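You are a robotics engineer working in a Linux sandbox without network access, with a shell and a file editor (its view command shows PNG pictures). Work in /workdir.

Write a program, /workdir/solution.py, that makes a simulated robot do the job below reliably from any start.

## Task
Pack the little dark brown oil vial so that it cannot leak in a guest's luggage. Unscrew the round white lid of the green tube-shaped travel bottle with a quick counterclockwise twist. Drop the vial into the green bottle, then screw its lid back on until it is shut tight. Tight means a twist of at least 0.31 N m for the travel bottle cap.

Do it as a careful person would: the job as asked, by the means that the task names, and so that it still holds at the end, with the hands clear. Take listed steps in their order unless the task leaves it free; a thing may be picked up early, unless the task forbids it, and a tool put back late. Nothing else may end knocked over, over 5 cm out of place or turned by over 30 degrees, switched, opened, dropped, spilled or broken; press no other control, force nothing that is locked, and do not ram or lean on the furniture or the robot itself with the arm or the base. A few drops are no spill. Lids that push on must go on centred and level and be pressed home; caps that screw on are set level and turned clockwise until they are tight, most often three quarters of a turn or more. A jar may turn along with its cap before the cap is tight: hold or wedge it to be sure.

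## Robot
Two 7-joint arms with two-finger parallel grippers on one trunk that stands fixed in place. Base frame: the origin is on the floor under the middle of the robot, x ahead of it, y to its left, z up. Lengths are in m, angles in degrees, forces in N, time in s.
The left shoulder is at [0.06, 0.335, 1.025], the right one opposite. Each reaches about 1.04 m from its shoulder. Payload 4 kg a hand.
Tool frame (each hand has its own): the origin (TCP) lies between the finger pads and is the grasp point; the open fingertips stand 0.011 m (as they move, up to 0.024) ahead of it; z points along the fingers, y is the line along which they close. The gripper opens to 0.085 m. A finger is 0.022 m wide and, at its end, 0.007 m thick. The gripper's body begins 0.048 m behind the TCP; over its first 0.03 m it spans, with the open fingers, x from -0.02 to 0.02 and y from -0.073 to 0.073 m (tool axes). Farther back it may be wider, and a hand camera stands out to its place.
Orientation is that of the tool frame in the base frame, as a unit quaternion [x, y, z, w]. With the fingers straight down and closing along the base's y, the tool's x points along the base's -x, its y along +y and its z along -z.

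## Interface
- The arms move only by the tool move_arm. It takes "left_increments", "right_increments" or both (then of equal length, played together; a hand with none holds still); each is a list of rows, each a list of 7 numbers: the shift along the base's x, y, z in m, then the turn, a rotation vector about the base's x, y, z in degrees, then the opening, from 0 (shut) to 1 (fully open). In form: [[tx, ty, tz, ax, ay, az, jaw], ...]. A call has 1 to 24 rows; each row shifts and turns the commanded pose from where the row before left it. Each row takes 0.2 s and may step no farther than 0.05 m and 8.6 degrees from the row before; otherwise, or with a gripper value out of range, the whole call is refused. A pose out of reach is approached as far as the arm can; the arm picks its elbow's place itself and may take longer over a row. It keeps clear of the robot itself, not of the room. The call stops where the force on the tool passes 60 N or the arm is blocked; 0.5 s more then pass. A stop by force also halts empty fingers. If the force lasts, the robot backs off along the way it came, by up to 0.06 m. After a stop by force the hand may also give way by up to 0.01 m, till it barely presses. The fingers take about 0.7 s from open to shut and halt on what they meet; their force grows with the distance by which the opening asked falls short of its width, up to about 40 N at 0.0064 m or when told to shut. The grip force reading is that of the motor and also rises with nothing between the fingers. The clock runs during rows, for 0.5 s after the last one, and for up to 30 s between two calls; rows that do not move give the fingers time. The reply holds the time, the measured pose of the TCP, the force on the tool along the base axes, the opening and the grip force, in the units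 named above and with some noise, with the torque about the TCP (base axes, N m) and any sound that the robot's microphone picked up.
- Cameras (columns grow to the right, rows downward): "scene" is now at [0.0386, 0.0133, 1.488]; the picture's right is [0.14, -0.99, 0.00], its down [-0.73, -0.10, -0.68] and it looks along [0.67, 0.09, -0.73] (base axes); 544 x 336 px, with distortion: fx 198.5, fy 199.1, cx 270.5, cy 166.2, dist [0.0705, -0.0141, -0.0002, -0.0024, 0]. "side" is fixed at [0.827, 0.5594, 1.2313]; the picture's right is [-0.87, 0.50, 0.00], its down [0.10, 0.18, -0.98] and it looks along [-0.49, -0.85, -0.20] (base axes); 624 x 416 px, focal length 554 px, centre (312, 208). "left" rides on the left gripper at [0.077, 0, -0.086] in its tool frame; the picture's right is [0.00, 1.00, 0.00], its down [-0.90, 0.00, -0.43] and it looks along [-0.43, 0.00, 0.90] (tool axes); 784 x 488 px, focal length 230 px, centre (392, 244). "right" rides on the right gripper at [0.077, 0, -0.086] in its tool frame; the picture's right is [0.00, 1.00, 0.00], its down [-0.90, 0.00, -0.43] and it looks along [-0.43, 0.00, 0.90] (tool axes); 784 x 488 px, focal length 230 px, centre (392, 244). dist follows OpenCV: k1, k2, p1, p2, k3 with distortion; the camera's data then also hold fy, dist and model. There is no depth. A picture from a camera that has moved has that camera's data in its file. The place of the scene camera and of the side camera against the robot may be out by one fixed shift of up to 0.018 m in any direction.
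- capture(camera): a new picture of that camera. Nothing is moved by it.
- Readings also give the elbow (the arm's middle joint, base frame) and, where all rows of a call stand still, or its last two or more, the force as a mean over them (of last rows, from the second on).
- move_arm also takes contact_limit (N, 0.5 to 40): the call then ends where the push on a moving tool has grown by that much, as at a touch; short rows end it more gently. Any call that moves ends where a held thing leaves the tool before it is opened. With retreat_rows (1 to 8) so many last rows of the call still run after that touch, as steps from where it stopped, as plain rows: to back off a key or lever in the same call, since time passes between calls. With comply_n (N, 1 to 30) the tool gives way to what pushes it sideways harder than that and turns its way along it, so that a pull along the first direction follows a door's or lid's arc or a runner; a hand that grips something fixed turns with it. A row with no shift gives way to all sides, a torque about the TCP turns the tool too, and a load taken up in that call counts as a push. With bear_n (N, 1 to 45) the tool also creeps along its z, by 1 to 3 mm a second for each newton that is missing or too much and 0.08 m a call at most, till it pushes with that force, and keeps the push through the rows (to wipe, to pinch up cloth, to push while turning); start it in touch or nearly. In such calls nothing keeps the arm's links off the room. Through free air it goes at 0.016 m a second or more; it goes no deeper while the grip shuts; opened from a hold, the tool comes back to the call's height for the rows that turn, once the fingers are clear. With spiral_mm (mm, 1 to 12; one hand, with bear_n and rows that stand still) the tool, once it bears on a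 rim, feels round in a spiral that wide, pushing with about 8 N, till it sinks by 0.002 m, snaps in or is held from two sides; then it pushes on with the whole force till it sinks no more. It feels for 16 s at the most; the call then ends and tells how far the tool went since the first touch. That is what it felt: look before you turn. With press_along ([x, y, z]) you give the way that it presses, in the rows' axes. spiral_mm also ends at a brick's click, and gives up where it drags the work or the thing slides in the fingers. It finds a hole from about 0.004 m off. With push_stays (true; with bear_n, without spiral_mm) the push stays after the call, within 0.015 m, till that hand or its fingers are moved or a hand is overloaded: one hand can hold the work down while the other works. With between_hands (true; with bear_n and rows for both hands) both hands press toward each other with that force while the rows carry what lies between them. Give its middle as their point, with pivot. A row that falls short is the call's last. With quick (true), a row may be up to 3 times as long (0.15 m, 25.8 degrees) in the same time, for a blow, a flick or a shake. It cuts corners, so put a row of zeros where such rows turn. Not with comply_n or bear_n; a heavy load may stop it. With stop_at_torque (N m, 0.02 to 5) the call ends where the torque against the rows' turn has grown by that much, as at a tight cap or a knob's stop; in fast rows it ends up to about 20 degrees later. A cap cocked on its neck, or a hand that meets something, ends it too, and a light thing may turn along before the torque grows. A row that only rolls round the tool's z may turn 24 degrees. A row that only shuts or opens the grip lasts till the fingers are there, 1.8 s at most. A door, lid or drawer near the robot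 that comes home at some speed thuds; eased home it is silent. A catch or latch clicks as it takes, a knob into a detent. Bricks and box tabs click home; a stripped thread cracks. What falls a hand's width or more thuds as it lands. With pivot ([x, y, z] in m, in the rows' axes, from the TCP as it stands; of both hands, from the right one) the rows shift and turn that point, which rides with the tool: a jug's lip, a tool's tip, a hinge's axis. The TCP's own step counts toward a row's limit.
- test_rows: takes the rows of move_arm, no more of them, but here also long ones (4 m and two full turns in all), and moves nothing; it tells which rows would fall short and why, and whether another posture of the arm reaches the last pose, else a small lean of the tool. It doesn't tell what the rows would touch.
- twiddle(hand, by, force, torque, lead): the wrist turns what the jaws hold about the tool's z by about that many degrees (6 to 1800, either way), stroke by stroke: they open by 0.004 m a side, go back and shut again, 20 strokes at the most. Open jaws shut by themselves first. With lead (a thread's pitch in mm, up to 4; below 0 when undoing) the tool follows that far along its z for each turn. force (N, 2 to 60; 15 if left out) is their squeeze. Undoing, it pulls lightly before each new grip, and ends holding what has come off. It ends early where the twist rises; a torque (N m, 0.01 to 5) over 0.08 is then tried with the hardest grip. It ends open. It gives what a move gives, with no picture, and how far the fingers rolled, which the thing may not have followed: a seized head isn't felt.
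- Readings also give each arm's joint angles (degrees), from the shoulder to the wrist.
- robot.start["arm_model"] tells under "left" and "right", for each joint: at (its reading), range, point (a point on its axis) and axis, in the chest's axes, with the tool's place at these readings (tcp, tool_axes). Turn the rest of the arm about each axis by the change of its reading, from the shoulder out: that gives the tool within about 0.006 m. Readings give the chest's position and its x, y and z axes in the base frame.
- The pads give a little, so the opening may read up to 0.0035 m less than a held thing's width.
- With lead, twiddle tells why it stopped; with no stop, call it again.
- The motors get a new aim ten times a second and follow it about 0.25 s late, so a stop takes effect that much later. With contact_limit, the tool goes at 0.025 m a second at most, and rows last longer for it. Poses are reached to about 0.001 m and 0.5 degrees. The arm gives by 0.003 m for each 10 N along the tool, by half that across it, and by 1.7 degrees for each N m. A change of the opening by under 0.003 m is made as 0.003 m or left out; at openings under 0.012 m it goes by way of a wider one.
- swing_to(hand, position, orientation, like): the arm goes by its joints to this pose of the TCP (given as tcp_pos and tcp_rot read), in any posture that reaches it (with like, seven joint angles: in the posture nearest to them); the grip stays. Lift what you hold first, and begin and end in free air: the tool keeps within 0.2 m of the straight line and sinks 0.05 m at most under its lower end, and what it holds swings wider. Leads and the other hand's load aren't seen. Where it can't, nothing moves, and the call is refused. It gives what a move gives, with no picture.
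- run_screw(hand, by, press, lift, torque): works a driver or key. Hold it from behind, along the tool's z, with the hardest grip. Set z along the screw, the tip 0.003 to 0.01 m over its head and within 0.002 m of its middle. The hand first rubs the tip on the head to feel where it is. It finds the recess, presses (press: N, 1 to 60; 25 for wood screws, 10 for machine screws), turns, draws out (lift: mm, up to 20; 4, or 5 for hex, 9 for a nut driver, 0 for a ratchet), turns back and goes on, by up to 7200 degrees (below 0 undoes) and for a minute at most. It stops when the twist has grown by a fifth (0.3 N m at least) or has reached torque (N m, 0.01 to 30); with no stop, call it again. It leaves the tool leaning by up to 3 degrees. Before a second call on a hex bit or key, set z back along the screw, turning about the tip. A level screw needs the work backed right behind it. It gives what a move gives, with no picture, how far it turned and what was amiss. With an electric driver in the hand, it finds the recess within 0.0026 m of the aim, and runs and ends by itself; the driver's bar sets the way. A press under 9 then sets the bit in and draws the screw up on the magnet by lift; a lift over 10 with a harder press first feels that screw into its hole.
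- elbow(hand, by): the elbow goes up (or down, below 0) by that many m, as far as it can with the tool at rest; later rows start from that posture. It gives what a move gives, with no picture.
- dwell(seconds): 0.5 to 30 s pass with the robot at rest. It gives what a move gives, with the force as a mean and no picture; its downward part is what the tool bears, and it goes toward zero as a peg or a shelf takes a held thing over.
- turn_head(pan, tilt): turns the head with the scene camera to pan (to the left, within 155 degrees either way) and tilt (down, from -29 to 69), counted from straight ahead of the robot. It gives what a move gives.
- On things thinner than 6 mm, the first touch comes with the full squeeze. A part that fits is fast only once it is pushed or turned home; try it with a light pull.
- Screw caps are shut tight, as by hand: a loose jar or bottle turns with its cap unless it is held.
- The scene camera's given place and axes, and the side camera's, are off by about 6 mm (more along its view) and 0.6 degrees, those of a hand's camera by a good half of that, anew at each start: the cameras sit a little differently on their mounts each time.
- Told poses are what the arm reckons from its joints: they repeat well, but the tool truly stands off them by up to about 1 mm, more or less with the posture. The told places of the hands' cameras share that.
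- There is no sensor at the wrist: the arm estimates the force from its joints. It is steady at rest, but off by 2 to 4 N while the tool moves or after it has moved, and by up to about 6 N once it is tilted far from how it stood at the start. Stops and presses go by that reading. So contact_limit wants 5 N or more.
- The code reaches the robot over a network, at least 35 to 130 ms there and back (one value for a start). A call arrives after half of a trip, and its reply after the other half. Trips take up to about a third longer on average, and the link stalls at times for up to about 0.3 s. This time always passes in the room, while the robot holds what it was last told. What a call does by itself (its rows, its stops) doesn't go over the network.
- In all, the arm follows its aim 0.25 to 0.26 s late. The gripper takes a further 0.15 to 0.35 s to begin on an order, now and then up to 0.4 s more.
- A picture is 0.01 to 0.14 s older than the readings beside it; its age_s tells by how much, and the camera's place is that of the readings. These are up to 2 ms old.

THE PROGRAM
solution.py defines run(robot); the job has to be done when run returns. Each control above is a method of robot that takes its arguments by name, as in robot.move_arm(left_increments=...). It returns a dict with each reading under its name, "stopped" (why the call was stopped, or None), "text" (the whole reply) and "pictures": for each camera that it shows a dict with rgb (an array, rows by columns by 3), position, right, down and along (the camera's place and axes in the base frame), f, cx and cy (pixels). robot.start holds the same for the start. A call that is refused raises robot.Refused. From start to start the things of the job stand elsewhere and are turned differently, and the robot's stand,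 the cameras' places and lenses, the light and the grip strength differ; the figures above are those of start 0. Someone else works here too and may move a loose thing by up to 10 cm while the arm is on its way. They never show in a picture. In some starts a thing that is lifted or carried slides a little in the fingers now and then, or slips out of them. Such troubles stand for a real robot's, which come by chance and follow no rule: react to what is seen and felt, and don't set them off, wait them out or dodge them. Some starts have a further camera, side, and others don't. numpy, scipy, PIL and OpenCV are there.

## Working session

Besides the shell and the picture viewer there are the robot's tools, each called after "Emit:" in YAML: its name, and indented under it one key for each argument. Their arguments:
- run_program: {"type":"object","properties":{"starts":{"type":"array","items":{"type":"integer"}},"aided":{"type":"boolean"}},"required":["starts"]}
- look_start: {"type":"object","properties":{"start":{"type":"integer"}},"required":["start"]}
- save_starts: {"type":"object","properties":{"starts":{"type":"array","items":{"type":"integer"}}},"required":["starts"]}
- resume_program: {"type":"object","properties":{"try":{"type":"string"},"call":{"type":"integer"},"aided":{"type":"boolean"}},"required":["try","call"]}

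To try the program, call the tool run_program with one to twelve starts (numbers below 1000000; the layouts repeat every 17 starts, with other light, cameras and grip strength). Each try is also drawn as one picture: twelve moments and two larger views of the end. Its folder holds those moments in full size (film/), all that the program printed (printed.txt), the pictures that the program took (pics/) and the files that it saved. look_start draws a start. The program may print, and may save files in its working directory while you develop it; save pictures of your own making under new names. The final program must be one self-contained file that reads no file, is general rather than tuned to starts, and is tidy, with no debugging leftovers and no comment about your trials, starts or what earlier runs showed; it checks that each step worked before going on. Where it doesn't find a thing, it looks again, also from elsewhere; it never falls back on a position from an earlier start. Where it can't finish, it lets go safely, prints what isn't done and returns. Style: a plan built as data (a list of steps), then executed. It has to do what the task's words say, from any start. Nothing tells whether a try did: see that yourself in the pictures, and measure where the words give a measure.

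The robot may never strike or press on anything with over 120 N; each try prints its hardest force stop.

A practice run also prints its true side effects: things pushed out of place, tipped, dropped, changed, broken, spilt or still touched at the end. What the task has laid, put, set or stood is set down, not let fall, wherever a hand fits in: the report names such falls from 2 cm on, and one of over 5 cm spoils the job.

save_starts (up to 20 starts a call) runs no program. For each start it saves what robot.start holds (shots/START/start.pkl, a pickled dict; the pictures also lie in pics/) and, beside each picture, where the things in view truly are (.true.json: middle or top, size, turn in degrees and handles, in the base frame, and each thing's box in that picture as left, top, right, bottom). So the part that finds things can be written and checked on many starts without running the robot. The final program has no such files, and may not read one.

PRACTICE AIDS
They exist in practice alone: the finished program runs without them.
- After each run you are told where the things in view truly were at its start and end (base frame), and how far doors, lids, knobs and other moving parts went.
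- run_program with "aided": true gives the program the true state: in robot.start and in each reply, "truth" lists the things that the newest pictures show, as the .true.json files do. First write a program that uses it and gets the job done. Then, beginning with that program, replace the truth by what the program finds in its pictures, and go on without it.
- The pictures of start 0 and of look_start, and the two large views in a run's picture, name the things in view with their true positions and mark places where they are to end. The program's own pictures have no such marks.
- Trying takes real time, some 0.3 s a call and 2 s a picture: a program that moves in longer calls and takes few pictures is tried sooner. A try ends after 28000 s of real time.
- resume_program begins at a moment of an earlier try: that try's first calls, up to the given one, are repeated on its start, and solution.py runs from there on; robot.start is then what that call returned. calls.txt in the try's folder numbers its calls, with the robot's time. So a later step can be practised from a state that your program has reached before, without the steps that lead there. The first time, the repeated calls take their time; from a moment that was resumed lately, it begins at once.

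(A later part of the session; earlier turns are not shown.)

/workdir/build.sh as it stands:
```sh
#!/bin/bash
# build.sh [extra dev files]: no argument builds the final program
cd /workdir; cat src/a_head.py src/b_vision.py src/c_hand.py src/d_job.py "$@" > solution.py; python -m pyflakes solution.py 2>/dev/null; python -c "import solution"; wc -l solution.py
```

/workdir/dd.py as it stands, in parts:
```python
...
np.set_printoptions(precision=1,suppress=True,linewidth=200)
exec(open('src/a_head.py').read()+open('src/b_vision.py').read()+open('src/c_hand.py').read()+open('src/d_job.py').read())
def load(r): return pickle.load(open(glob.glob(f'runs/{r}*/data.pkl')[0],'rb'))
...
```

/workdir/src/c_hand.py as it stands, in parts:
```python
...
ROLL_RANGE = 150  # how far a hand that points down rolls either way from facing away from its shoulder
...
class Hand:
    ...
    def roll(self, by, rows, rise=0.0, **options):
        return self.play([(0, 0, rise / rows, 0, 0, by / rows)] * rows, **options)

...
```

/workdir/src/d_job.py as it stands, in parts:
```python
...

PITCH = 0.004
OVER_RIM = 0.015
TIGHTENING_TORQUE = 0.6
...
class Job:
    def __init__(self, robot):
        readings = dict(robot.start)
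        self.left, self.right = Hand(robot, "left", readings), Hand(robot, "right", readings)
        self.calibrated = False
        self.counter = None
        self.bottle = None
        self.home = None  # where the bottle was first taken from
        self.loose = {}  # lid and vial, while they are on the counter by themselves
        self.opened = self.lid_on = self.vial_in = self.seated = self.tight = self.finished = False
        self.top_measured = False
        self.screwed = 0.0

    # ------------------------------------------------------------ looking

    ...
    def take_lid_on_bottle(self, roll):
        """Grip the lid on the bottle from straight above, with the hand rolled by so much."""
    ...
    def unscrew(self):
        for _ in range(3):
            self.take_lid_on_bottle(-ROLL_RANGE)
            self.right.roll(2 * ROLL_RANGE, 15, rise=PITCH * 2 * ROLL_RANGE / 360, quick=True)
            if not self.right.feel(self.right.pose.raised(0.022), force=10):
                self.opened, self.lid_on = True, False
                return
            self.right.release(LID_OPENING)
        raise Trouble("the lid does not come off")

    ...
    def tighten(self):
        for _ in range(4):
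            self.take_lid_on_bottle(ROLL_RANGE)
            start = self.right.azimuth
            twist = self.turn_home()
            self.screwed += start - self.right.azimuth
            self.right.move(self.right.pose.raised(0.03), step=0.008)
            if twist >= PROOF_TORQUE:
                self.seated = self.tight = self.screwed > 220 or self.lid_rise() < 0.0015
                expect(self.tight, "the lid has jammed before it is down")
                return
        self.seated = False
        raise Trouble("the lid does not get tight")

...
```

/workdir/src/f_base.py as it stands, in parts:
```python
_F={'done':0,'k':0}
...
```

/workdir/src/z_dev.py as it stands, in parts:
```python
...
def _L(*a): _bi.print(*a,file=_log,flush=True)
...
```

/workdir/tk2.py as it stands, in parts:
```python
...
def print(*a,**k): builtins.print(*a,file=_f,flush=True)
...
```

Emit:
run_program:
  starts: [111,112,113,114,115,116,117,118,119,120,121,122]

```text
start 111: the program ran to its end; ended at 192 s after 106 calls; force stops 0; side effects: none; picture: runs/028_start111/film.png
truly, at the start (base frame, m): travel bottle middle [0.531, 0.127, 0.908], turned 60.0 degrees; lavender oil vial middle [0.505, -0.13, 0.891], turned -51.0 degrees; travel bottle cap middle [0.531, 0.127, 0.953], turned 60.0 degrees; alarm test key middle [0.595, 0.387, 0.896], slid to -0.0 (shut 0.0, open 0.003); smoke alarm middle [0.61, 0.4, 0.877], turned -100.0 degrees
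truly, at the end (base frame, m): travel bottle middle [0.53, 0.126, 0.908], turned 61.0 degrees; lavender oil vial middle [0.534, 0.128, 0.895], turned -42.0 degrees; alarm test key middle [0.595, 0.387, 0.896], slid to -0.0 (shut 0.0, open 0.003); smoke alarm middle [0.61, 0.4, 0.877], turned -100.0 degrees; travel bottle cap middle [0.53, 0.126, 0.953], turned 90.0 degrees; plain soap round middle [0.78, -0.15, 0.869], turned 90.0 degrees; travel bottle cap middle [0.871, -0.04, 0.953], turned 90.0 degrees; plain soap round middle [0.795, -0.21, 0.869], turned 90.0 degrees; travel bottle cap middle [0.871, 0.03, 0.953], turned 90.0 degrees; plain soap round middle [0.78, -0.27, 0.869], turned 90.0 degrees; travel bottle middle [0.871, -0.04, 0.908], turned 90.0 degrees; light bulb middle [0.84, 0.33, 0.907], turned 90.0 degrees; travel bottle middle [0.871, 0.03, 0.908], turned 90.0 degrees
truly, parts that move: alarm test key slides from 0 (shut) to 3 (open) mm: -0 at the start, -0 to -0 on the way, -0 at the end; spare cells drawer slides from 0 (shut) to 304 (open) mm: 0 at the start, 0 to 0 on the way, 0 at the end; tap parts drawer slides from 0 (shut) to 304 (open) mm: 0 at the start, 0 to 0 on the way, 0 at the end; spare soaps drawer slides from 0 (shut) to 304 (open) mm: 0 at the start, 0 to 0 on the way, 0 at the end
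Done: the vial is in the bottle and the lid is tight.

start 112: the program ran to its end; ended at 190 s after 103 calls; force stops 0; side effects: none; picture: runs/028_start112/film.png
truly, at the start (base frame, m): travel bottle middle [0.538, 0.119, 0.908], turned 35.0 degrees; lavender oil vial middle [0.538, -0.086, 0.891], turned 167.0 degrees; travel bottle cap middle [0.538, 0.119, 0.953], turned 35.0 degrees; alarm test key middle [0.645, 0.387, 0.896], slid to -0.0 (shut 0.0, open 0.003); smoke alarm middle [0.66, 0.4, 0.877], turned -100.0 degrees
truly, at the end (base frame, m): travel bottle middle [0.538, 0.12, 0.908], turned 24.0 degrees; lavender oil vial middle [0.538, 0.119, 0.895], turned 147.0 degrees; travel bottle cap middle [0.538, 0.12, 0.953], turned 53.0 degrees; alarm test key middle [0.645, 0.387, 0.896], slid to -0.0 (shut 0.0, open 0.003); smoke alarm middle [0.66, 0.4, 0.877], turned -100.0 degrees; travel bottle cap middle [0.76, -0.04, 0.953], turned 90.0 degrees; travel bottle cap middle [0.76, 0.03, 0.953], turned 90.0 degrees; travel bottle middle [0.76, -0.04, 0.908], turned 90.0 degrees; travel bottle middle [0.76, 0.03, 0.908], turned 90.0 degrees; plain soap round middle [0.83, -0.15, 0.869], turned 90.0 degrees
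truly, parts that move: alarm test key slides from 0 (shut) to 3 (open) mm: -0 at the start, -0 to -0 on the way, -0 at the end; spare cells drawer slides from 0 (shut) to 304 (open) mm: 0 at the start, 0 to 0 on the way, 0 at the end; tap parts drawer slides from 0 (shut) to 304 (open) mm: 0 at the start, 0 to 0 on the way, 0 at the end; spare soaps drawer slides from 0 (shut) to 304 (open) mm: 0 at the start, 0 to 0 on the way, 0 at the end; shampoo refill pump slides from 0 (shut) to 16 (open) mm: -0 at the start, -0 to -0 on the way, -0 at the end
Done: the vial is in the bottle and the lid is tight.

start 113: the program ran to its end; ended at 245 s after 132 calls; force stops 0; side effects: none; picture: runs/028_start113/film.png
truly, at the start (base frame, m): travel bottle middle [0.56, 0.052, 0.908], turned -157.0 degrees; lavender oil vial middle [0.585, -0.065, 0.891], turned -124.0 degrees; travel bottle cap middle [0.56, 0.052, 0.953], turned -157.0 degrees; travel bottle cap middle [0.752, 0.08, 0.953], turned 90.0 degrees; alarm test key middle [0.645, 0.436, 0.896], slid to -0.0 (shut 0.0, open 0.003); travel bottle cap middle [0.752, 0.01, 0.953], turned 90.0 degrees; travel bottle middle [0.752, 0.08, 0.908], turned 90.0 degrees; smoke alarm middle [0.66, 0.45, 0.877], turned -100.0 degrees; travel bottle middle [0.752, 0.01, 0.908], turned 90.0 degrees
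truly, at the end (base frame, m): travel bottle middle [0.56, 0.051, 0.908], turned -9.0 degrees; lavender oil vial middle [0.56, 0.049, 0.895], turned -118.0 degrees; travel bottle cap middle [0.56, 0.051, 0.953], turned 170.0 degrees; alarm test key middle [0.645, 0.436, 0.896], slid to -0.0 (shut 0.0, open 0.003); smoke alarm middle [0.66, 0.45, 0.877], turned -100.0 degrees; travel bottle cap middle [0.752, 0.01, 0.953], turned 90.0 degrees; travel bottle cap middle [0.752, 0.08, 0.953], turned 90.0 degrees; travel bottle middle [0.752, 0.01, 0.908], turned 90.0 degrees; travel bottle middle [0.752, 0.08, 0.908], turned 90.0 degrees; plain soap round middle [0.83, -0.1, 0.869], turned 90.0 degrees; plain soap round middle [0.845, -0.16, 0.869], turned 90.0 degrees; plain soap round middle [0.83, -0.22, 0.869], turned 90.0 degrees
truly, parts that move: alarm test key slides from 0 (shut) to 3 (open) mm: -0 at the start, -0 to -0 on the way, -0 at the end; spare cells drawer slides from 0 (shut) to 304 (open) mm: 0 at the start, 0 to 0 on the way, 0 at the end; spare soaps drawer slides from 0 (shut) to 304 (open) mm: 0 at the start, 0 to 0 on the way, 0 at the end; door keys drawer slides from 0 (shut) to 304 (open) mm: 0 at the start, 0 to 0 on the way, 0 at the end
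Could not unscrew the lid: the lid slipped out of the right hand.
Done: the vial is in the bottle and the lid is tight.

start 114: the program ran to its end; ended at 197 s after 104 calls; force stops 0; side effects: none; picture: runs/028_start114/film.png
truly, at the start (base frame, m): travel bottle middle [0.674, -0.008, 0.908], turned 134.0 degrees; lavender oil vial middle [0.535, -0.282, 0.891], turned -44.0 degrees; travel bottle cap middle [0.674, -0.008, 0.953], turned 134.0 degrees
truly, at the end (base frame, m): travel bottle middle [0.674, -0.008, 0.908], turned 132.0 degrees; lavender oil vial middle [0.674, -0.009, 0.895], turned -8.0 degrees; travel bottle cap middle [0.674, -0.008, 0.953], turned 165.0 degrees; alarm test key middle [0.645, 0.336, 0.896], slid to -0.0 (shut 0.0, open 0.003); smoke alarm middle [0.66, 0.35, 0.877], turned -100.0 degrees; travel bottle cap middle [0.801, -0.09, 0.953], turned 90.0 degrees; travel bottle cap middle [0.801, -0.02, 0.953], turned 90.0 degrees; travel bottle middle [0.801, -0.09, 0.908], turned 90.0 degrees; travel bottle middle [0.801, -0.02, 0.908], turned 90.0 degrees; plain soap round middle [0.83, -0.2, 0.869], turned 90.0 degrees
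truly, parts that move: alarm test key slides from 0 (shut) to 3 (open) mm: -0 at the start, -0 to -0 on the way, -0 at the end; spare cells drawer slides from 0 (shut) to 304 (open) mm: 0 at the start, 0 to 0 on the way, 0 at the end; tap parts drawer slides from 0 (shut) to 304 (open) mm: 0 at the start, 0 to 0 on the way, 0 at the end; spare soaps drawer slides from 0 (shut) to 304 (open) mm: 0 at the start, 0 to 0 on the way, 0 at the end; shampoo refill pump slides from 0 (shut) to 16 (open) mm: -0 at the start, -0 to -0 on the way, -0 at the end
Done: the vial is in the bottle and the lid is tight.

start 115: the program ran to its end; ended at 180 s after 101 calls; force stops 0; side effects: none; picture: runs/028_start115/film.png
truly, at the start (base frame, m): travel bottle middle [0.519, 0.002, 0.908], turned -26.0 degrees; lavender oil vial middle [0.508, -0.117, 0.891], turned -162.0 degrees; travel bottle cap middle [0.519, 0.002, 0.953], turned -26.0 degrees; travel bottle cap middle [0.703, 0.03, 0.953], turned 90.0 degrees; travel bottle cap middle [0.703, -0.04, 0.953], turned 90.0 degrees; travel bottle middle [0.703, 0.03, 0.908], turned 90.0 degrees; travel bottle middle [0.703, -0.04, 0.908], turned 90.0 degrees; alarm test key middle [0.595, 0.386, 0.896], slid to -0.0 (shut 0.0, open 0.003)
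truly, at the end (base frame, m): travel bottle middle [0.52, 0.002, 0.908], turned -20.0 degrees; lavender oil vial middle [0.519, 0.002, 0.895], turned -161.0 degrees; travel bottle cap middle [0.52, 0.002, 0.953], turned 11.0 degrees; alarm test key middle [0.595, 0.386, 0.896], slid to -0.0 (shut 0.0, open 0.003); smoke alarm middle [0.61, 0.4, 0.877], turned -100.0 degrees; travel bottle cap middle [0.703, -0.04, 0.953], turned 90.0 degrees; travel bottle cap middle [0.703, 0.03, 0.953], turned 90.0 degrees; travel bottle middle [0.703, -0.04, 0.908], turned 90.0 degrees; travel bottle middle [0.703, 0.03, 0.908], turned 90.0 degrees; plain soap round middle [0.78, -0.15, 0.869], turned 90.0 degrees; plain soap round middle [0.795, -0.21, 0.869], turned 90.0 degrees; plain soap round middle [0.78, -0.27, 0.869], turned 90.0 degrees; light bulb middle [0.84, 0.33, 0.907], turned 90.0 degrees
truly, parts that move: alarm test key slides from 0 (shut) to 3 (open) mm: -0 at the start, -0 to -0 on the way, -0 at the end; spare cells drawer slides from 0 (shut) to 304 (open) mm: 0 at the start, 0 to 0 on the way, 0 at the end; shampoo refill pump slides from 0 (shut) to 16 (open) mm: -0 at the start, -0 to -0 on the way, -0 at the end; spare soaps drawer slides from 0 (shut) to 304 (open) mm: 0 at the start, 0 to 0 on the way, 0 at the end
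Done: the vial is in the bottle and the lid is tight.

start 116: the program ran to its end; ended at 204 s after 103 calls; force stops 0; side effects: none; picture: runs/028_start116/film.png
truly, at the start (base frame, m): travel bottle middle [0.704, 0.01, 0.908], turned -100.0 degrees; lavender oil vial middle [0.71, -0.245, 0.891], turned -76.0 degrees; travel bottle cap middle [0.704, 0.01, 0.953], turned -100.0 degrees; alarm test key middle [0.645, 0.337, 0.896], slid to -0.0 (shut 0.0, open 0.003)
truly, at the end (base frame, m): travel bottle middle [0.705, 0.011, 0.908], turned -101.0 degrees; lavender oil vial middle [0.706, 0.011, 0.895], turned -86.0 degrees; alarm test key middle [0.645, 0.337, 0.896], slid to -0.0 (shut 0.0, open 0.003); travel bottle cap middle [0.705, 0.011, 0.953], turned -71.0 degrees; smoke alarm middle [0.66, 0.35, 0.877], turned -100.0 degrees; plain soap round middle [0.83, -0.2, 0.869], turned 90.0 degrees
truly, parts that move: alarm test key slides from 0 (shut) to 3 (open) mm: -0 at the start, -0 to -0 on the way, -0 at the end; spare cells drawer slides from 0 (shut) to 304 (open) mm: 0 at the start, 0 to 0 on the way, 0 at the end; tap parts drawer slides from 0 (shut) to 304 (open) mm: 0 at the start, 0 to 0 on the way, 0 at the end; spare soaps drawer slides from 0 (shut) to 304 (open) mm: 0 at the start, 0 to 0 on the way, 0 at the end
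Done: the vial is in the bottle and the lid is tight.

start 117: the program ran to its end; ended at 216 s after 103 calls; force stops 0; side effects: none; picture: runs/028_start117/film.png
truly, at the start (base frame, m): travel bottle middle [0.628, -0.017, 0.908], turned 48.0 degrees; lavender oil vial middle [0.66, -0.213, 0.891], turned -64.0 degrees; travel bottle cap middle [0.628, -0.017, 0.953], turned 48.0 degrees
truly, at the end (base frame, m): travel bottle middle [0.626, -0.014, 0.908], turned 48.0 degrees; lavender oil vial middle [0.626, -0.015, 0.895], turned -45.0 degrees; travel bottle cap middle [0.626, -0.014, 0.953], turned 87.0 degrees; alarm test key middle [0.595, 0.386, 0.896], slid to -0.0 (shut 0.0, open 0.003); smoke alarm middle [0.61, 0.4, 0.877], turned -100.0 degrees; plain soap round middle [0.78, -0.15, 0.869], turned 90.0 degrees; travel bottle cap middle [0.862, -0.04, 0.953], turned 90.0 degrees; plain soap round middle [0.795, -0.21, 0.869], turned 90.0 degrees; travel bottle cap middle [0.862, 0.03, 0.953], turned 90.0 degrees; plain soap round middle [0.78, -0.27, 0.869], turned 90.0 degrees; travel bottle middle [0.862, -0.04, 0.908], turned 90.0 degrees; travel bottle middle [0.862, 0.03, 0.908], turned 90.0 degrees; light bulb middle [0.84, 0.33, 0.907], turned 90.0 degrees
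truly, parts that move: alarm test key slides from 0 (shut) to 3 (open) mm: -0 at the start, -0 to -0 on the way, -0 at the end; spare cells drawer slides from 0 (shut) to 304 (open) mm: 0 at the start, 0 to 0 on the way, 0 at the end; spare soaps drawer slides from 0 (shut) to 304 (open) mm: 0 at the start, 0 to 0 on the way, 0 at the end
Done: the vial is in the bottle and the lid is tight.

start 118: the program ran to its end; ended at 219 s after 103 calls; force stops 0; side effects: none; picture: runs/028_start118/film.png
truly, at the start (base frame, m): travel bottle middle [0.636, 0.01, 0.908], turned -34.0 degrees; lavender oil vial middle [0.534, -0.151, 0.891], turned 47.0 degrees; travel bottle cap middle [0.636, 0.01, 0.953], turned -34.0 degrees; alarm test key middle [0.645, 0.386, 0.896], slid to -0.0 (shut 0.0, open 0.003); smoke alarm middle [0.66, 0.4, 0.877], turned -100.0 degrees; travel bottle cap middle [0.77, 0.03, 0.953], turned 90.0 degrees
truly, at the end (base frame, m): travel bottle middle [0.635, 0.011, 0.908], turned -25.0 degrees; lavender oil vial middle [0.63, 0.01, 0.895], turned 50.0 degrees; travel bottle cap middle [0.635, 0.011, 0.953], turned 0.0 degrees; alarm test key middle [0.645, 0.386, 0.896], slid to -0.0 (shut 0.0, open 0.003); smoke alarm middle [0.66, 0.4, 0.877], turned -100.0 degrees; travel bottle cap middle [0.77, -0.04, 0.953], turned 90.0 degrees; travel bottle cap middle [0.77, 0.03, 0.953], turned 90.0 degrees; travel bottle middle [0.77, -0.04, 0.908], turned 90.0 degrees; travel bottle middle [0.77, 0.03, 0.908], turned 90.0 degrees; plain soap round middle [0.83, -0.15, 0.869], turned 90.0 degrees
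truly, parts that move: alarm test key slides from 0 (shut) to 3 (open) mm: -0 at the start, -0 to -0 on the way, -0 at the end; spare cells drawer slides from 0 (shut) to 304 (open) mm: 0 at the start, 0 to 0 on the way, 0 at the end; spare soaps drawer slides from 0 (shut) to 304 (open) mm: 0 at the start, 0 to 0 on the way, 0 at the end
Done: the vial is in the bottle and the lid is tight.

start 119: the program ran to its end; ended at 179 s after 102 calls; force stops 0; side effects: none; picture: runs/028_start119/film.png
truly, at the start (base frame, m): travel bottle middle [0.667, -0.002, 0.908], turned -36.0 degrees; lavender oil vial middle [0.522, -0.149, 0.891], turned -8.0 degrees; travel bottle cap middle [0.667, -0.002, 0.953], turned -36.0 degrees; travel bottle cap middle [0.734, 0.03, 0.953], turned 90.0 degrees; alarm test key middle [0.645, 0.387, 0.896], slid to -0.0 (shut 0.0, open 0.003); travel bottle middle [0.734, 0.03, 0.908], turned 90.0 degrees; travel bottle cap middle [0.734, -0.04, 0.953], turned 90.0 degrees; smoke alarm middle [0.66, 0.4, 0.877], turned -100.0 degrees; travel bottle middle [0.734, -0.04, 0.908], turned 90.0 degrees
truly, at the end (base frame, m): travel bottle middle [0.667, -0.001, 0.908], turned -36.0 degrees; lavender oil vial middle [0.666, 0.0, 0.895], turned 21.0 degrees; travel bottle cap middle [0.667, -0.001, 0.953], turned -7.0 degrees; alarm test key middle [0.645, 0.387, 0.896], slid to -0.0 (shut 0.0, open 0.003); travel bottle cap middle [0.734, -0.04, 0.953], turned 90.0 degrees; smoke alarm middle [0.66, 0.4, 0.877], turned -100.0 degrees; travel bottle cap middle [0.734, 0.03, 0.953], turned 90.0 degrees; travel bottle middle [0.734, -0.04, 0.908], turned 90.0 degrees; travel bottle middle [0.734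, 0.03, 0.908], turned 90.0 degrees; plain soap round middle [0.83, -0.15, 0.869], turned 90.0 degrees
truly, parts that move: alarm test key slides from 0 (shut) to 3 (open) mm: -0 at the start, -0 to -0 on the way, -0 at the end; spare cells drawer slides from 0 (shut) to 304 (open) mm: 0 at the start, 0 to 0 on the way, 0 at the end; shampoo refill pump slides from 0 (shut) to 16 (open) mm: -0 at the start, -0 to -0 on the way, -0 at the end; spare soaps drawer slides from 0 (shut) to 304 (open) mm: 0 at the start, 0 to 0 on the way, 0 at the end
Done: the vial is in the bottle and the lid is tight.

start 120: the program ran to its end; ended at 199 s after 101 calls; force stops 0; side effects: none; picture: runs/028_start120/film.png
truly, at the start (base frame, m): travel bottle middle [0.626, -0.023, 0.908], turned -169.0 degrees; lavender oil vial middle [0.651, -0.076, 0.891], turned 175.0 degrees; travel bottle cap middle [0.626, -0.023, 0.953], turned -169.0 degrees; travel bottle cap middle [0.749, -0.04, 0.953], turned 90.0 degrees; travel bottle middle [0.749, -0.04, 0.908], turned 90.0 degrees; travel bottle cap middle [0.749, 0.03, 0.953], turned 90.0 degrees
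truly, at the end (base frame, m): travel bottle middle [0.624, -0.02, 0.908], turned 178.0 degrees; lavender oil vial middle [0.624, -0.02, 0.895], turned 90.0 degrees; travel bottle cap middle [0.624, -0.02, 0.953], turned -154.0 degrees; alarm test key middle [0.595, 0.386, 0.896], slid to -0.0 (shut 0.0, open 0.003); smoke alarm middle [0.61, 0.4, 0.877], turned -100.0 degrees; travel bottle cap middle [0.749, -0.04, 0.953], turned 90.0 degrees; travel bottle cap middle [0.749, 0.03, 0.953], turned 90.0 degrees; travel bottle middle [0.749, -0.04, 0.908], turned 90.0 degrees; travel bottle middle [0.749, 0.03, 0.908], turned 90.0 degrees; plain soap round middle [0.78, -0.15, 0.869], turned 90.0 degrees; plain soap round middle [0.795, -0.21, 0.869], turned 90.0 degrees; plain soap round middle [0.78, -0.27, 0.869], turned 90.0 degrees; light bulb middle [0.84, 0.33, 0.907], turned 90.0 degrees
truly, parts that move: alarm test key slides from 0 (shut) to 3 (open) mm: -0 at the start, -0 to -0 on the way, -0 at the end; spare cells drawer slides from 0 (shut) to 304 (open) mm: 0 at the start, 0 to 0 on the way, 0 at the end; spare soaps drawer slides from 0 (shut) to 304 (open) mm: 0 at the start, 0 to 0 on the way, 0 at the end; shampoo refill pump slides from 0 (shut) to 16 (open) mm: -0 at the start, -0 to -0 on the way, -0 at the end
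Done: the vial is in the bottle and the lid is tight.

start 121: the program ran to its end; ended at 197 s after 100 calls; force stops 0; side effects: none; picture: runs/028_start121/film.png
truly, at the start (base frame, m): travel bottle middle [0.669, 0.055, 0.908], turned -155.0 degrees; lavender oil vial middle [0.57, -0.164, 0.891], turned 88.0 degrees; travel bottle cap middle [0.669, 0.055, 0.953], turned -155.0 degrees
truly, at the end (base frame, m): travel bottle middle [0.67, 0.055, 0.908], turned -154.0 degrees; lavender oil vial middle [0.67, 0.054, 0.895], turned 112.0 degrees; travel bottle cap middle [0.67, 0.055, 0.953], turned -125.0 degrees; alarm test key middle [0.645, 0.387, 0.896], slid to -0.0 (shut 0.0, open 0.003); smoke alarm middle [0.66, 0.4, 0.877], turned -100.0 degrees; travel bottle cap middle [0.823, -0.04, 0.953], turned 90.0 degrees; travel bottle cap middle [0.823, 0.03, 0.953], turned 90.0 degrees; travel bottle middle [0.823, -0.04, 0.908], turned 90.0 degrees; travel bottle middle [0.823, 0.03, 0.908], turned 90.0 degrees; plain soap round middle [0.83, -0.15, 0.869], turned 90.0 degrees
truly, parts that move: alarm test key slides from 0 (shut) to 3 (open) mm: -0 at the start, -0 to -0 on the way, -0 at the end; spare cells drawer slides from 0 (shut) to 304 (open) mm: 0 at the start, 0 to 0 on the way, 0 at the end; tap parts drawer slides from 0 (shut) to 304 (open) mm: 0 at the start, 0 to 0 on the way, 0 at the end; spare soaps drawer slides from 0 (shut) to 304 (open) mm: 0 at the start, 0 to 0 on the way, 0 at the end
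Done: the vial is in the bottle and the lid is tight.

start 122: the program ran to its end; ended at 188 s after 105 calls; force stops 0; side effects: none; picture: runs/028_start122/film.png
truly, at the start (base frame, m): travel bottle middle [0.56, -0.024, 0.908], turned 74.0 degrees; lavender oil vial middle [0.514, -0.182, 0.891], turned 9.0 degrees; travel bottle cap middle [0.56, -0.024, 0.953], turned 74.0 degrees
truly, at the end (base frame, m): travel bottle middle [0.56, -0.022, 0.908], turned 66.0 degrees; lavender oil vial middle [0.559, -0.022, 0.895], turned -4.0 degrees; travel bottle cap middle [0.56, -0.022, 0.953], turned 94.0 degrees; travel bottle cap middle [0.697, -0.09, 0.953], turned 90.0 degrees; travel bottle cap middle [0.697, -0.02, 0.953], turned 90.0 degrees; alarm test key middle [0.645, 0.337, 0.896], slid to -0.0 (shut 0.0, open 0.003); travel bottle middle [0.697, -0.09, 0.908], turned 90.0 degrees; smoke alarm middle [0.66, 0.35, 0.877], turned -100.0 degrees; travel bottle middle [0.697, -0.02, 0.908], turned 90.0 degrees; plain soap round middle [0.83, -0.2, 0.869], turned 90.0 degrees
truly, parts that move: alarm test key slides from 0 (shut) to 3 (open) mm: -0 at the start, -0 to -0 on the way, -0 at the end; spare cells drawer slides from 0 (shut) to 304 (open) mm: 0 at the start, 0 to 0 on the way, 0 at the end; shampoo refill pump slides from 0 (shut) to 16 (open) mm: -0 at the start, -0 to -0 on the way, -0 at the end; conditioner refill pump slides from 0 (shut) to 16 (open) mm: -0 at the start, -0 to -0 on the way, -0 at the end; spare soaps drawer slides from 0 (shut) to 304 (open) mm: 0 at the start, 0 to 0 on the way, 0 at the end
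Done: the vial is in the bottle and the lid is tight.
```

```bash
cd /workdir; ./build.sh src/z_dev.py; sed -n '20,70p' runs/028_start113/calls.txt | tr '\n' ';'
```

```text
1275 solution.py
20 43.8 s move_arm;21 45.9 s move_arm;22 47.0 s move_arm;23 48.4 s move_arm;24 48.5 s capture;25 50.1 s move_arm;26 51.9 s move_arm;27 57.3 s move_arm;28 60.5 s move_arm;29 61.2 s move_arm;30 61.3 s capture;31 61.4 s capture;32 62.6 s move_arm;33 64.0 s move_arm;34 65.9 s move_arm;35 71.4 s move_arm;36 73.2 s move_arm;37 74.5 s move_arm;38 75.9 s move_arm;39 79.8 s move_arm;40 81.2 s move_arm;41 82.4 s move_arm;42 84.1 s move_arm;43 85.5 s move_arm;44 88.6 s move_arm;45 88.7 s capture;46 88.7 s capture;47 91.5 s move_arm;48 91.6 s capture;49 104.2 s move_arm;50 105.8 s move_arm;51 105.8 s capture;52 107.3 s move_arm;53 107.4 s capture;54 108.9 s move_arm;55 110.7 s move_arm;56 116.1 s move_arm;57 119.3 s move_arm;58 120.0 s move_arm;59 120.2 s capture;60 120.3 s capture;61 121.4 s move_arm;62 122.8 s move_arm;63 124.4 s move_arm;64 130.2 s move_arm;65 132.3 s move_arm;66 133.1 s move_arm;67 136.3 s move_arm;68 138.4 s move_arm;69 140.6 s move_arm;70 141.8 s move_arm;
```

Emit:
run_program:
  starts: [113]
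  aided: true

```text
start 113: the program ran to its end; ended at 178 s after 102 calls; force stops 0; side effects: none; picture: runs/029_start113/film.png
truly, at the start (base frame, m): travel bottle middle [0.56, 0.052, 0.908], turned -157.0 degrees; lavender oil vial middle [0.585, -0.065, 0.891], turned -124.0 degrees; travel bottle cap middle [0.56, 0.052, 0.953], turned -157.0 degrees; travel bottle cap middle [0.752, 0.08, 0.953], turned 90.0 degrees; alarm test key middle [0.645, 0.436, 0.896], slid to -0.0 (shut 0.0, open 0.003); travel bottle cap middle [0.752, 0.01, 0.953], turned 90.0 degrees; travel bottle middle [0.752, 0.08, 0.908], turned 90.0 degrees; smoke alarm middle [0.66, 0.45, 0.877], turned -100.0 degrees; travel bottle middle [0.752, 0.01, 0.908], turned 90.0 degrees
truly, at the end (base frame, m): travel bottle middle [0.56, 0.052, 0.908], turned -161.0 degrees; lavender oil vial middle [0.56, 0.052, 0.895], turned -120.0 degrees; travel bottle cap middle [0.56, 0.052, 0.953], turned -136.0 degrees; alarm test key middle [0.645, 0.436, 0.896], slid to -0.0 (shut 0.0, open 0.003); smoke alarm middle [0.66, 0.45, 0.877], turned -100.0 degrees; travel bottle cap middle [0.752, 0.01, 0.953], turned 90.0 degrees; travel bottle cap middle [0.752, 0.08, 0.953], turned 90.0 degrees; travel bottle middle [0.752, 0.01, 0.908], turned 90.0 degrees; travel bottle middle [0.752, 0.08, 0.908], turned 90.0 degrees; plain soap round middle [0.83, -0.1, 0.869], turned 90.0 degrees; plain soap round middle [0.845, -0.16, 0.869], turned 90.0 degrees; plain soap round middle [0.83, -0.22, 0.869], turned 90.0 degrees
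truly, parts that move: alarm test key slides from 0 (shut) to 3 (open) mm: -0 at the start, -0 to -0 on the way, -0 at the end; spare cells drawer slides from 0 (shut) to 304 (open) mm: 0 at the start, 0 to 0 on the way, 0 at the end; spare soaps drawer slides from 0 (shut) to 304 (open) mm: 0 at the start, 0 to 0 on the way, 0 at the end; door keys drawer slides from 0 (shut) to 304 (open) mm: 0 at the start, 0 to 0 on the way, 0 at the end
Done: the vial is in the bottle and the lid is tight.
```

View /workdir/runs/028_start113/film.png

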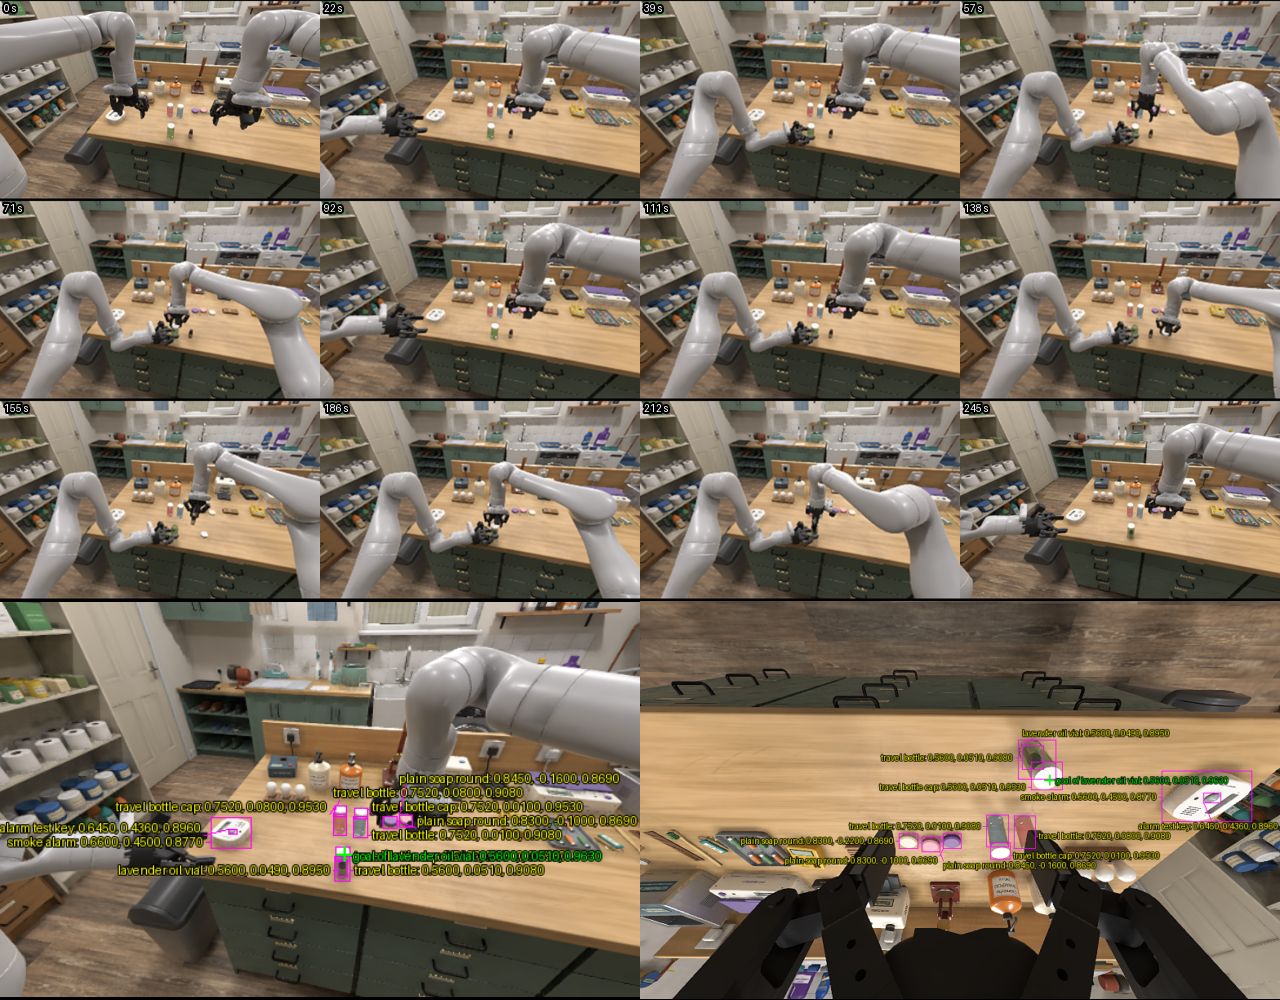

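```bash
cd /workdir; cat > solution.py <<'E'
def run(robot):
    s = robot.start
    r = robot.capture(camera="left")
    for o in (r,):
        for t in o.get("truth") or []:
            if ("travel" in t["name"] and t["yaw"] != 90) or "vial" in t["name"]:
                print(t["name"], t["centre"], t["yaw"], t["tilt"])
    print({k: s[k] for k in ("t", "right_opening", "left_opening", "right_ft_torque", "left_ft_torque", "right_ft_force", "left_grip_force", "right_grip_force", "right_tcp_pos", "stopped") if k in s})
E
sed -n '70,132p' runs/028_start113/calls.txt | tr '\n' ';' | sed 's/ s move_arm//g'
```

```text
70 141.8;71 143.4;72 144.9;73 146.2;74 146.3 s capture;75 149.1;76 149.2 s capture;77 151.1;78 152.9;79 155.1;80 157.0;81 160.8;82 161.9;83 162.9;84 163.0 s capture;85 165.2;86 166.2;87 166.3 s capture;88 169.2;89 169.2 s capture;90 171.1;91 172.9;92 173.9;93 175.8;94 177.8;95 179.8;96 181.8;97 184.6;98 185.8;99 187.1;100 187.2 s capture;101 187.2 s capture;102 188.6;103 188.7 s capture;104 188.8 s capture;105 190.3;106 191.7;107 193.6;108 201.5;109 207.6;110 208.5;111 209.7;112 211.1;113 212.2;114 213.6;115 214.9;116 216.1;117 219.9;118 225.2;119 227.5;120 229.6;121 230.7;122 232.8;123 234.2;124 235.0;125 236.7;126 238.1;127 241.1;128 241.8;129 241.9 s capture;130 242.0 s capture;131 244.8;132 244.9 s capture;
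```

Emit:
resume_program:
  try: "028_start113"
  call: 35
  aided: true

```text
start 113: the program ran to its end; ended at 71 s after 1 calls; force stops 0; side effects: travel bottle is still touched; travel bottle/cap is still touched; picture: runs/030_start113/film.png
truly, at the start (base frame, m): travel bottle middle [0.56, 0.052, 0.908], turned -157.0 degrees; lavender oil vial middle [0.585, -0.065, 0.891], turned -124.0 degrees; travel bottle cap middle [0.56, 0.052, 0.953], turned -157.0 degrees; travel bottle cap middle [0.752, 0.08, 0.953], turned 90.0 degrees; alarm test key middle [0.645, 0.436, 0.896], slid to -0.0 (shut 0.0, open 0.003); travel bottle cap middle [0.752, 0.01, 0.953], turned 90.0 degrees; travel bottle middle [0.752, 0.08, 0.908], turned 90.0 degrees; smoke alarm middle [0.66, 0.45, 0.877], turned -100.0 degrees; travel bottle middle [0.752, 0.01, 0.908], turned 90.0 degrees
truly, at the end (base frame, m): travel bottle middle [0.562, 0.028, 0.909], turned -158.0 degrees; lavender oil vial middle [0.585, -0.065, 0.891], turned -124.0 degrees; travel bottle cap middle [0.562, 0.028, 0.956], turned 143.0 degrees; travel bottle cap middle [0.752, 0.01, 0.953], turned 90.0 degrees; travel bottle middle [0.752, 0.01, 0.908], turned 90.0 degrees; travel bottle cap middle [0.752, 0.08, 0.953], turned 90.0 degrees; travel bottle middle [0.752, 0.08, 0.908], turned 90.0 degrees; plain soap round middle [0.83, -0.1, 0.869], turned 90.0 degrees; spare cells drawer middle [0.697, 0.252, 0.684], slid to 0.0 (shut 0.0, open 0.304); plain soap round middle [0.845, -0.16, 0.869], turned 90.0 degrees; plain soap round middle [0.83, -0.22, 0.869], turned 90.0 degrees; light bulb middle [0.89, 0.26, 0.907], turned 90.0 degrees; alarm test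 key middle [0.645, 0.436, 0.896], slid to -0.0 (shut 0.0, open 0.003); smoke alarm middle [0.66, 0.45, 0.877], turned -100.0 degrees; light bulb middle [0.89, 0.32, 0.907], turned 90.0 degrees; bulb rack middle [0.89, 0.32, 0.872], turned -90.0 degrees
truly, parts that move: alarm test key slides from 0 (shut) to 3 (open) mm: -0 at the start, -0 to -0 on the way, -0 at the end; spare cells drawer slides from 0 (shut) to 304 (open) mm: 0 at the start, 0 to 0 on the way, 0 at the end
travel bottle [0.562, 0.028, 0.909] -158.0 0
lavender oil vial [0.585, -0.065, 0.891] -124.0 0
travel bottle cap [0.562, 0.028, 0.956] 143.0 0
{'t': 71.4, 'right_opening': 0.0403, 'left_opening': 0.0412, 'right_ft_torque': [0.16, -0.03, 0.1], 'left_ft_torque': [-0.23, -0.39, 0.62], 'right_ft_force': [-0.6, -0.3, 0.9], 'left_grip_force': 40.7, 'right_grip_force': 40.7, 'right_tcp_pos': [0.5619, 0.0272, 0.9749], 'stopped': None}
```

Emit:
resume_program:
  try: "028_start113"
  call: 65
  aided: true

```text
start 113: the program ran to its end; ended at 132 s after 1 calls; force stops 0; side effects: travel bottle is still touched; travel bottle/cap is still touched; picture: runs/031_start113/film.png
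truly, at the start (base frame, m): travel bottle middle [0.56, 0.052, 0.908], turned -157.0 degrees; lavender oil vial middle [0.585, -0.065, 0.891], turned -124.0 degrees; travel bottle cap middle [0.56, 0.052, 0.953], turned -157.0 degrees; travel bottle cap middle [0.752, 0.08, 0.953], turned 90.0 degrees; alarm test key middle [0.645, 0.436, 0.896], slid to -0.0 (shut 0.0, open 0.003); travel bottle cap middle [0.752, 0.01, 0.953], turned 90.0 degrees; travel bottle middle [0.752, 0.08, 0.908], turned 90.0 degrees; smoke alarm middle [0.66, 0.45, 0.877], turned -100.0 degrees; travel bottle middle [0.752, 0.01, 0.908], turned 90.0 degrees
truly, at the end (base frame, m): travel bottle middle [0.561, 0.03, 0.909], turned 66.0 degrees; lavender oil vial middle [0.585, -0.065, 0.891], turned -124.0 degrees; travel bottle cap middle [0.562, 0.03, 0.982], turned 81.0 degrees; travel bottle middle [0.752, 0.01, 0.908], turned 90.0 degrees; travel bottle cap middle [0.752, 0.01, 0.953], turned 90.0 degrees; travel bottle middle [0.752, 0.08, 0.908], turned 90.0 degrees; travel bottle cap middle [0.752, 0.08, 0.953], turned 90.0 degrees; plain soap round middle [0.83, -0.1, 0.869], turned 90.0 degrees; spare cells drawer middle [0.697, 0.252, 0.684], slid to 0.0 (shut 0.0, open 0.304); plain soap round middle [0.845, -0.16, 0.869], turned 90.0 degrees; plain soap round middle [0.83, -0.22, 0.869], turned 90.0 degrees; light bulb middle [0.89, 0.26, 0.907], turned 90.0 degrees; alarm test key middle [0.645, 0.436, 0.896], slid to -0.0 (shut 0.0, open 0.003); smoke alarm middle [0.66, 0.45, 0.877], turned -100.0 degrees; light bulb middle [0.89, 0.32, 0.907], turned 90.0 degrees; bulb rack middle [0.89, 0.32, 0.872], turned -90.0 degrees
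truly, parts that move: alarm test key slides from 0 (shut) to 3 (open) mm: -0 at the start, -0 to -0 on the way, -0 at the end; spare cells drawer slides from 0 (shut) to 304 (open) mm: 0 at the start, 0 to 0 on the way, 0 at the end; spare soaps drawer slides from 0 (shut) to 304 (open) mm: 0 at the start, 0 to 0 on the way, 0 at the end
travel bottle [0.561, 0.03, 0.909] 66.0 1
lavender oil vial [0.585, -0.065, 0.891] -124.0 0
travel bottle cap [0.562, 0.03, 0.982] 81.0 1
{'t': 132.3, 'right_opening': 0.04, 'left_opening': 0.0412, 'right_ft_torque': [0.17, 0.06, 0.06], 'left_ft_torque': [-0.27, -0.46, 0.5], 'right_ft_force': [0.6, -1.0, 0.9], 'left_grip_force': 40.7, 'right_grip_force': 41.0, 'right_tcp_pos': [0.5614, 0.0292, 0.9993], 'stopped': None}
```

Emit:
resume_program:
  try: "028_start113"
  call: 63
  aided: true

```text
start 113: the program ran to its end; ended at 125 s after 1 calls; force stops 0; side effects: travel bottle is still touched; travel bottle/cap is still touched; picture: runs/032_start113/film.png
truly, at the start (base frame, m): travel bottle middle [0.56, 0.052, 0.908], turned -157.0 degrees; lavender oil vial middle [0.585, -0.065, 0.891], turned -124.0 degrees; travel bottle cap middle [0.56, 0.052, 0.953], turned -157.0 degrees; travel bottle cap middle [0.752, 0.08, 0.953], turned 90.0 degrees; alarm test key middle [0.645, 0.436, 0.896], slid to -0.0 (shut 0.0, open 0.003); travel bottle cap middle [0.752, 0.01, 0.953], turned 90.0 degrees; travel bottle middle [0.752, 0.08, 0.908], turned 90.0 degrees; smoke alarm middle [0.66, 0.45, 0.877], turned -100.0 degrees; travel bottle middle [0.752, 0.01, 0.908], turned 90.0 degrees
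truly, at the end (base frame, m): travel bottle middle [0.56, 0.028, 0.909], turned -158.0 degrees; lavender oil vial middle [0.585, -0.065, 0.891], turned -124.0 degrees; travel bottle cap middle [0.56, 0.026, 0.96], turned 136.0 degrees; travel bottle cap middle [0.752, 0.01, 0.953], turned 90.0 degrees; travel bottle middle [0.752, 0.01, 0.908], turned 90.0 degrees; travel bottle cap middle [0.752, 0.08, 0.953], turned 90.0 degrees; travel bottle middle [0.752, 0.08, 0.908], turned 90.0 degrees; plain soap round middle [0.83, -0.1, 0.869], turned 90.0 degrees; spare cells drawer middle [0.697, 0.252, 0.684], slid to 0.0 (shut 0.0, open 0.304); plain soap round middle [0.845, -0.16, 0.869], turned 90.0 degrees; plain soap round middle [0.83, -0.22, 0.869], turned 90.0 degrees; light bulb middle [0.89, 0.26, 0.907], turned 90.0 degrees; alarm test key middle [0.645, 0.436, 0.896], slid to -0.0 (shut 0.0, open 0.003); smoke alarm middle [0.66, 0.45, 0.877], turned -100.0 degrees; light bulb middle [0.89, 0.32, 0.907], turned 90.0 degrees; bulb rack middle [0.89, 0.32, 0.872], turned -90.0 degrees
truly, parts that move: alarm test key slides from 0 (shut) to 3 (open) mm: -0 at the start, -0 to -0 on the way, -0 at the end; spare cells drawer slides from 0 (shut) to 304 (open) mm: 0 at the start, 0 to 0 on the way, 0 at the end
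travel bottle [0.56, 0.028, 0.909] -158.0 0
lavender oil vial [0.585, -0.065, 0.891] -124.0 0
travel bottle cap [0.56, 0.026, 0.96] 136.0 18
{'t': 125.4, 'right_opening': 0.0416, 'left_opening': 0.0412, 'right_ft_torque': [0.14, 0.21, 0.0], 'left_ft_torque': [-0.38, -0.55, 0.43], 'right_ft_force': [3.2, -2.1, 2.8], 'left_grip_force': 40.4, 'right_grip_force': 40.8, 'right_tcp_pos': [0.5618, 0.0293, 0.9763], 'stopped': None}
```

Emit:
resume_program:
  try: "028_start113"
  call: 64
  aided: true

```text
start 113: the program ran to its end; ended at 131 s after 1 calls; force stops 0; side effects: travel bottle is still touched; travel bottle/cap is still touched; picture: runs/033_start113/film.png
truly, at the start (base frame, m): travel bottle middle [0.56, 0.052, 0.908], turned -157.0 degrees; lavender oil vial middle [0.585, -0.065, 0.891], turned -124.0 degrees; travel bottle cap middle [0.56, 0.052, 0.953], turned -157.0 degrees; travel bottle cap middle [0.752, 0.08, 0.953], turned 90.0 degrees; alarm test key middle [0.645, 0.436, 0.896], slid to -0.0 (shut 0.0, open 0.003); travel bottle cap middle [0.752, 0.01, 0.953], turned 90.0 degrees; travel bottle middle [0.752, 0.08, 0.908], turned 90.0 degrees; smoke alarm middle [0.66, 0.45, 0.877], turned -100.0 degrees; travel bottle middle [0.752, 0.01, 0.908], turned 90.0 degrees
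truly, at the end (base frame, m): travel bottle middle [0.563, 0.027, 0.909], turned -158.0 degrees; lavender oil vial middle [0.585, -0.065, 0.891], turned -124.0 degrees; travel bottle cap middle [0.553, 0.032, 0.967], turned 75.0 degrees; travel bottle middle [0.752, 0.01, 0.908], turned 90.0 degrees; travel bottle cap middle [0.752, 0.01, 0.953], turned 90.0 degrees; travel bottle middle [0.752, 0.08, 0.908], turned 90.0 degrees; travel bottle cap middle [0.752, 0.08, 0.953], turned 90.0 degrees; plain soap round middle [0.83, -0.1, 0.869], turned 90.0 degrees; spare cells drawer middle [0.697, 0.252, 0.684], slid to 0.0 (shut 0.0, open 0.304); plain soap round middle [0.845, -0.16, 0.869], turned 90.0 degrees; plain soap round middle [0.83, -0.22, 0.869], turned 90.0 degrees; light bulb middle [0.89, 0.26, 0.907], turned 90.0 degrees; alarm test key middle [0.645, 0.436, 0.896], slid to -0.0 (shut 0.0, open 0.003); smoke alarm middle [0.66, 0.45, 0.877], turned -100.0 degrees; light bulb middle [0.89, 0.32, 0.907], turned 90.0 degrees; bulb rack middle [0.89, 0.32, 0.872], turned -90.0 degrees
truly, parts that move: alarm test key slides from 0 (shut) to 3 (open) mm: -0 at the start, -0 to -0 on the way, -0 at the end; spare cells drawer slides from 0 (shut) to 304 (open) mm: 0 at the start, 0 to 0 on the way, 0 at the end
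travel bottle [0.563, 0.027, 0.909] -158.0 0
lavender oil vial [0.585, -0.065, 0.891] -124.0 0
travel bottle cap [0.553, 0.032, 0.967] 75.0 13
{'t': 131.2, 'right_opening': 0.0416, 'left_opening': 0.0412, 'right_ft_torque': [-0.01, 0.44, -0.14], 'left_ft_torque': [-0.22, -0.39, 0.62], 'right_ft_force': [-4.5, 0.3, 9.4], 'left_grip_force': 40.8, 'right_grip_force': 40.8, 'right_tcp_pos': [0.5577, 0.0321, 0.9832], 'stopped': None}
```

```bash
cd /workdir; cat src/f_base.py src/f1.py src/f2.py src/f3.py; python - <<'E'
def sub(p,a,b):
    s=open(p).read(); assert s.count(a)==1,(p,a,s.count(a)); open(p,'w').write(s.replace(a,b))
sub('src/d_job.py','''        for _ in range(3):
            self.take_lid_on_bottle(-ROLL_RANGE)
            self.right.roll(2 * ROLL_RANGE, 15, rise=PITCH * 2 * ROLL_RANGE / 360, quick=True)
''','''        for attempt in range(3):
            self.take_lid_on_bottle(-ROLL_RANGE)
            if self.screwed > 0 or attempt > 0:  # a lid that merely lies on the neck needs no turn
                self.right.roll(2 * ROLL_RANGE, 15, rise=PITCH * 2 * ROLL_RANGE / 360, quick=True)
                self.screwed = 0.0
''')
sub('src/d_job.py','''        self.screwed = 0.0

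    # ------------------------------------------------------------ looking''','''        self.screwed = THREAD  # by how much the lid is turned on

    # ------------------------------------------------------------ looking''')
sub('src/d_job.py','''PITCH = 0.004
''','''THREAD = 270
PITCH = 0.004
''')
sub('src/d_job.py','self.screwed > 220 or','self.screwed > 0.8 * THREAD or')
E
```

```text
_F={'done':0,'k':0}
def _drop(k,h,width,frm=0.3):
    rows=[list(r) for r in k[h+'_increments']]; i=int(len(rows)*frm)
    rows=(rows+[[0]*7]*6)[:max(len(rows),i+8)]
    for r in rows[i:i+4]: r[6]=(width+0.012)/0.085
    _L('   #### FAULT'); _F['done']+=1
    return {**k,h+'_increments':rows}
def _level(k,h):
    r=np.array(k[h+'_increments']); return norm(r[:,:2].sum(0))>0.03
def _hook(r,h,k):
    j=_S.get('job')
    if h=='right' and j.right.load and _level(k,h):
        if _S['step'].startswith('lay the') and not _F.get('a'): _F['a']=1; return _drop(k,h,j.right.width,0.15)
        if _S['step'].startswith('drop the') and not _F.get('b') and j.right.tcp[2]>1.0: _F['b']=1; return _drop(k,h,j.right.width,0.0)
    return k
def _hook(r,h,k):
    j=_S.get('job'); st=_S['step']
    if '_v' not in _F: _F['_v']=int(abs(r.start['right_tcp_pos'][0])*1e4)%2
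    if h=='right' and j.right.load and _level(k,h):
        if st.startswith('set the') and not _F.get('a') and j.right.tcp[2]>0.96: _F['a']=1; return _drop(k,h,j.right.width,0.2 if _F['_v'] else 0.55)
        if st.startswith('drop the') and not _F.get('b') and j.right.tcp[2]>1.0: _F['b']=1; return _drop(k,h,j.right.width,0.55 if _F['_v'] else 0.75)
    return k
def _hook(r,h,k):
    j=_S.get('job'); st=_S['step']
    if '_v' not in _F: _F['_v']=int(abs(r.start['right_tcp_pos'][0])*1e4)%4
    want='hold the' if _F['_v']<2 else 'put the'
    if h=='left' and j.left.load and _level(k,h) and st.startswith(want) and not _F.get('c'):
        _F['c']=1; _L('   #### FAULT',_F['_v']); rows=k['left_increments']; n=len(rows)//2
        z=j.left.axes[:,2]*(1 if _F['_v']%2 else -1)
        r.move_arm(left_increments=rows[:n]+[[0,0,0.003,*map(float,z*8.4),0]]*6)
        r.move_arm(left_increments=[[0]*6+[1.0]]*5)
        r.move_arm(left_increments=[[*map(float,-0.012*j.left.axes[:,2]),0,0,0,1.0]]*6+[[0,0,0.008,*map(float,-z*8.4),1.0]]*6)
        return {**k,'left_increments':[[0]*7]*5}
    return k
```

```bash
cd /workdir; cat > src/f7.py <<'E'
def _hook(r,h,k):
    j=_S.get('job'); st=_S['step']
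    if '_v' not in _F: _F['_v']=int(abs(r.start['right_tcp_pos'][0])*1e4)%4
    v=_F['_v']
    if h=='right' and j.right.load and k.get('contact_limit')==10 and st.startswith('unscrew') and not _F.get('a'):
        _F['a']=1; _L('   #### FAULT',v); d=0.0015*(v+1); a=v*1.7
        r.move_arm(right_increments=[[float(d*np.cos(a))*(i>1)/2,float(d*np.sin(a))*(i>1)/2,0.0055,0,0,0,0] for i in range(4)]+[[0]*6+[0.62]]*5)
        return {'right_increments':[[0]*7]*5}
    if h=='right' and j.right.load and k.get('contact_limit')==7 and st.startswith('set the') and not _F.get('b') and v%2:
        _F['b']=1; _L('   #### FAULT b',v)
        r.move_arm(right_increments=[[0.005,0,0,0,0,0,0]]+[[0]*6+[0.62]]*5+[[0,0,0.004,0,0,0,0.62]]*3)
        return {'right_increments':[[0]*7]*5}
    return k
E
./build.sh src/z_dev.py src/f_base.py src/f7.py
```

```text
1301 solution.py
```

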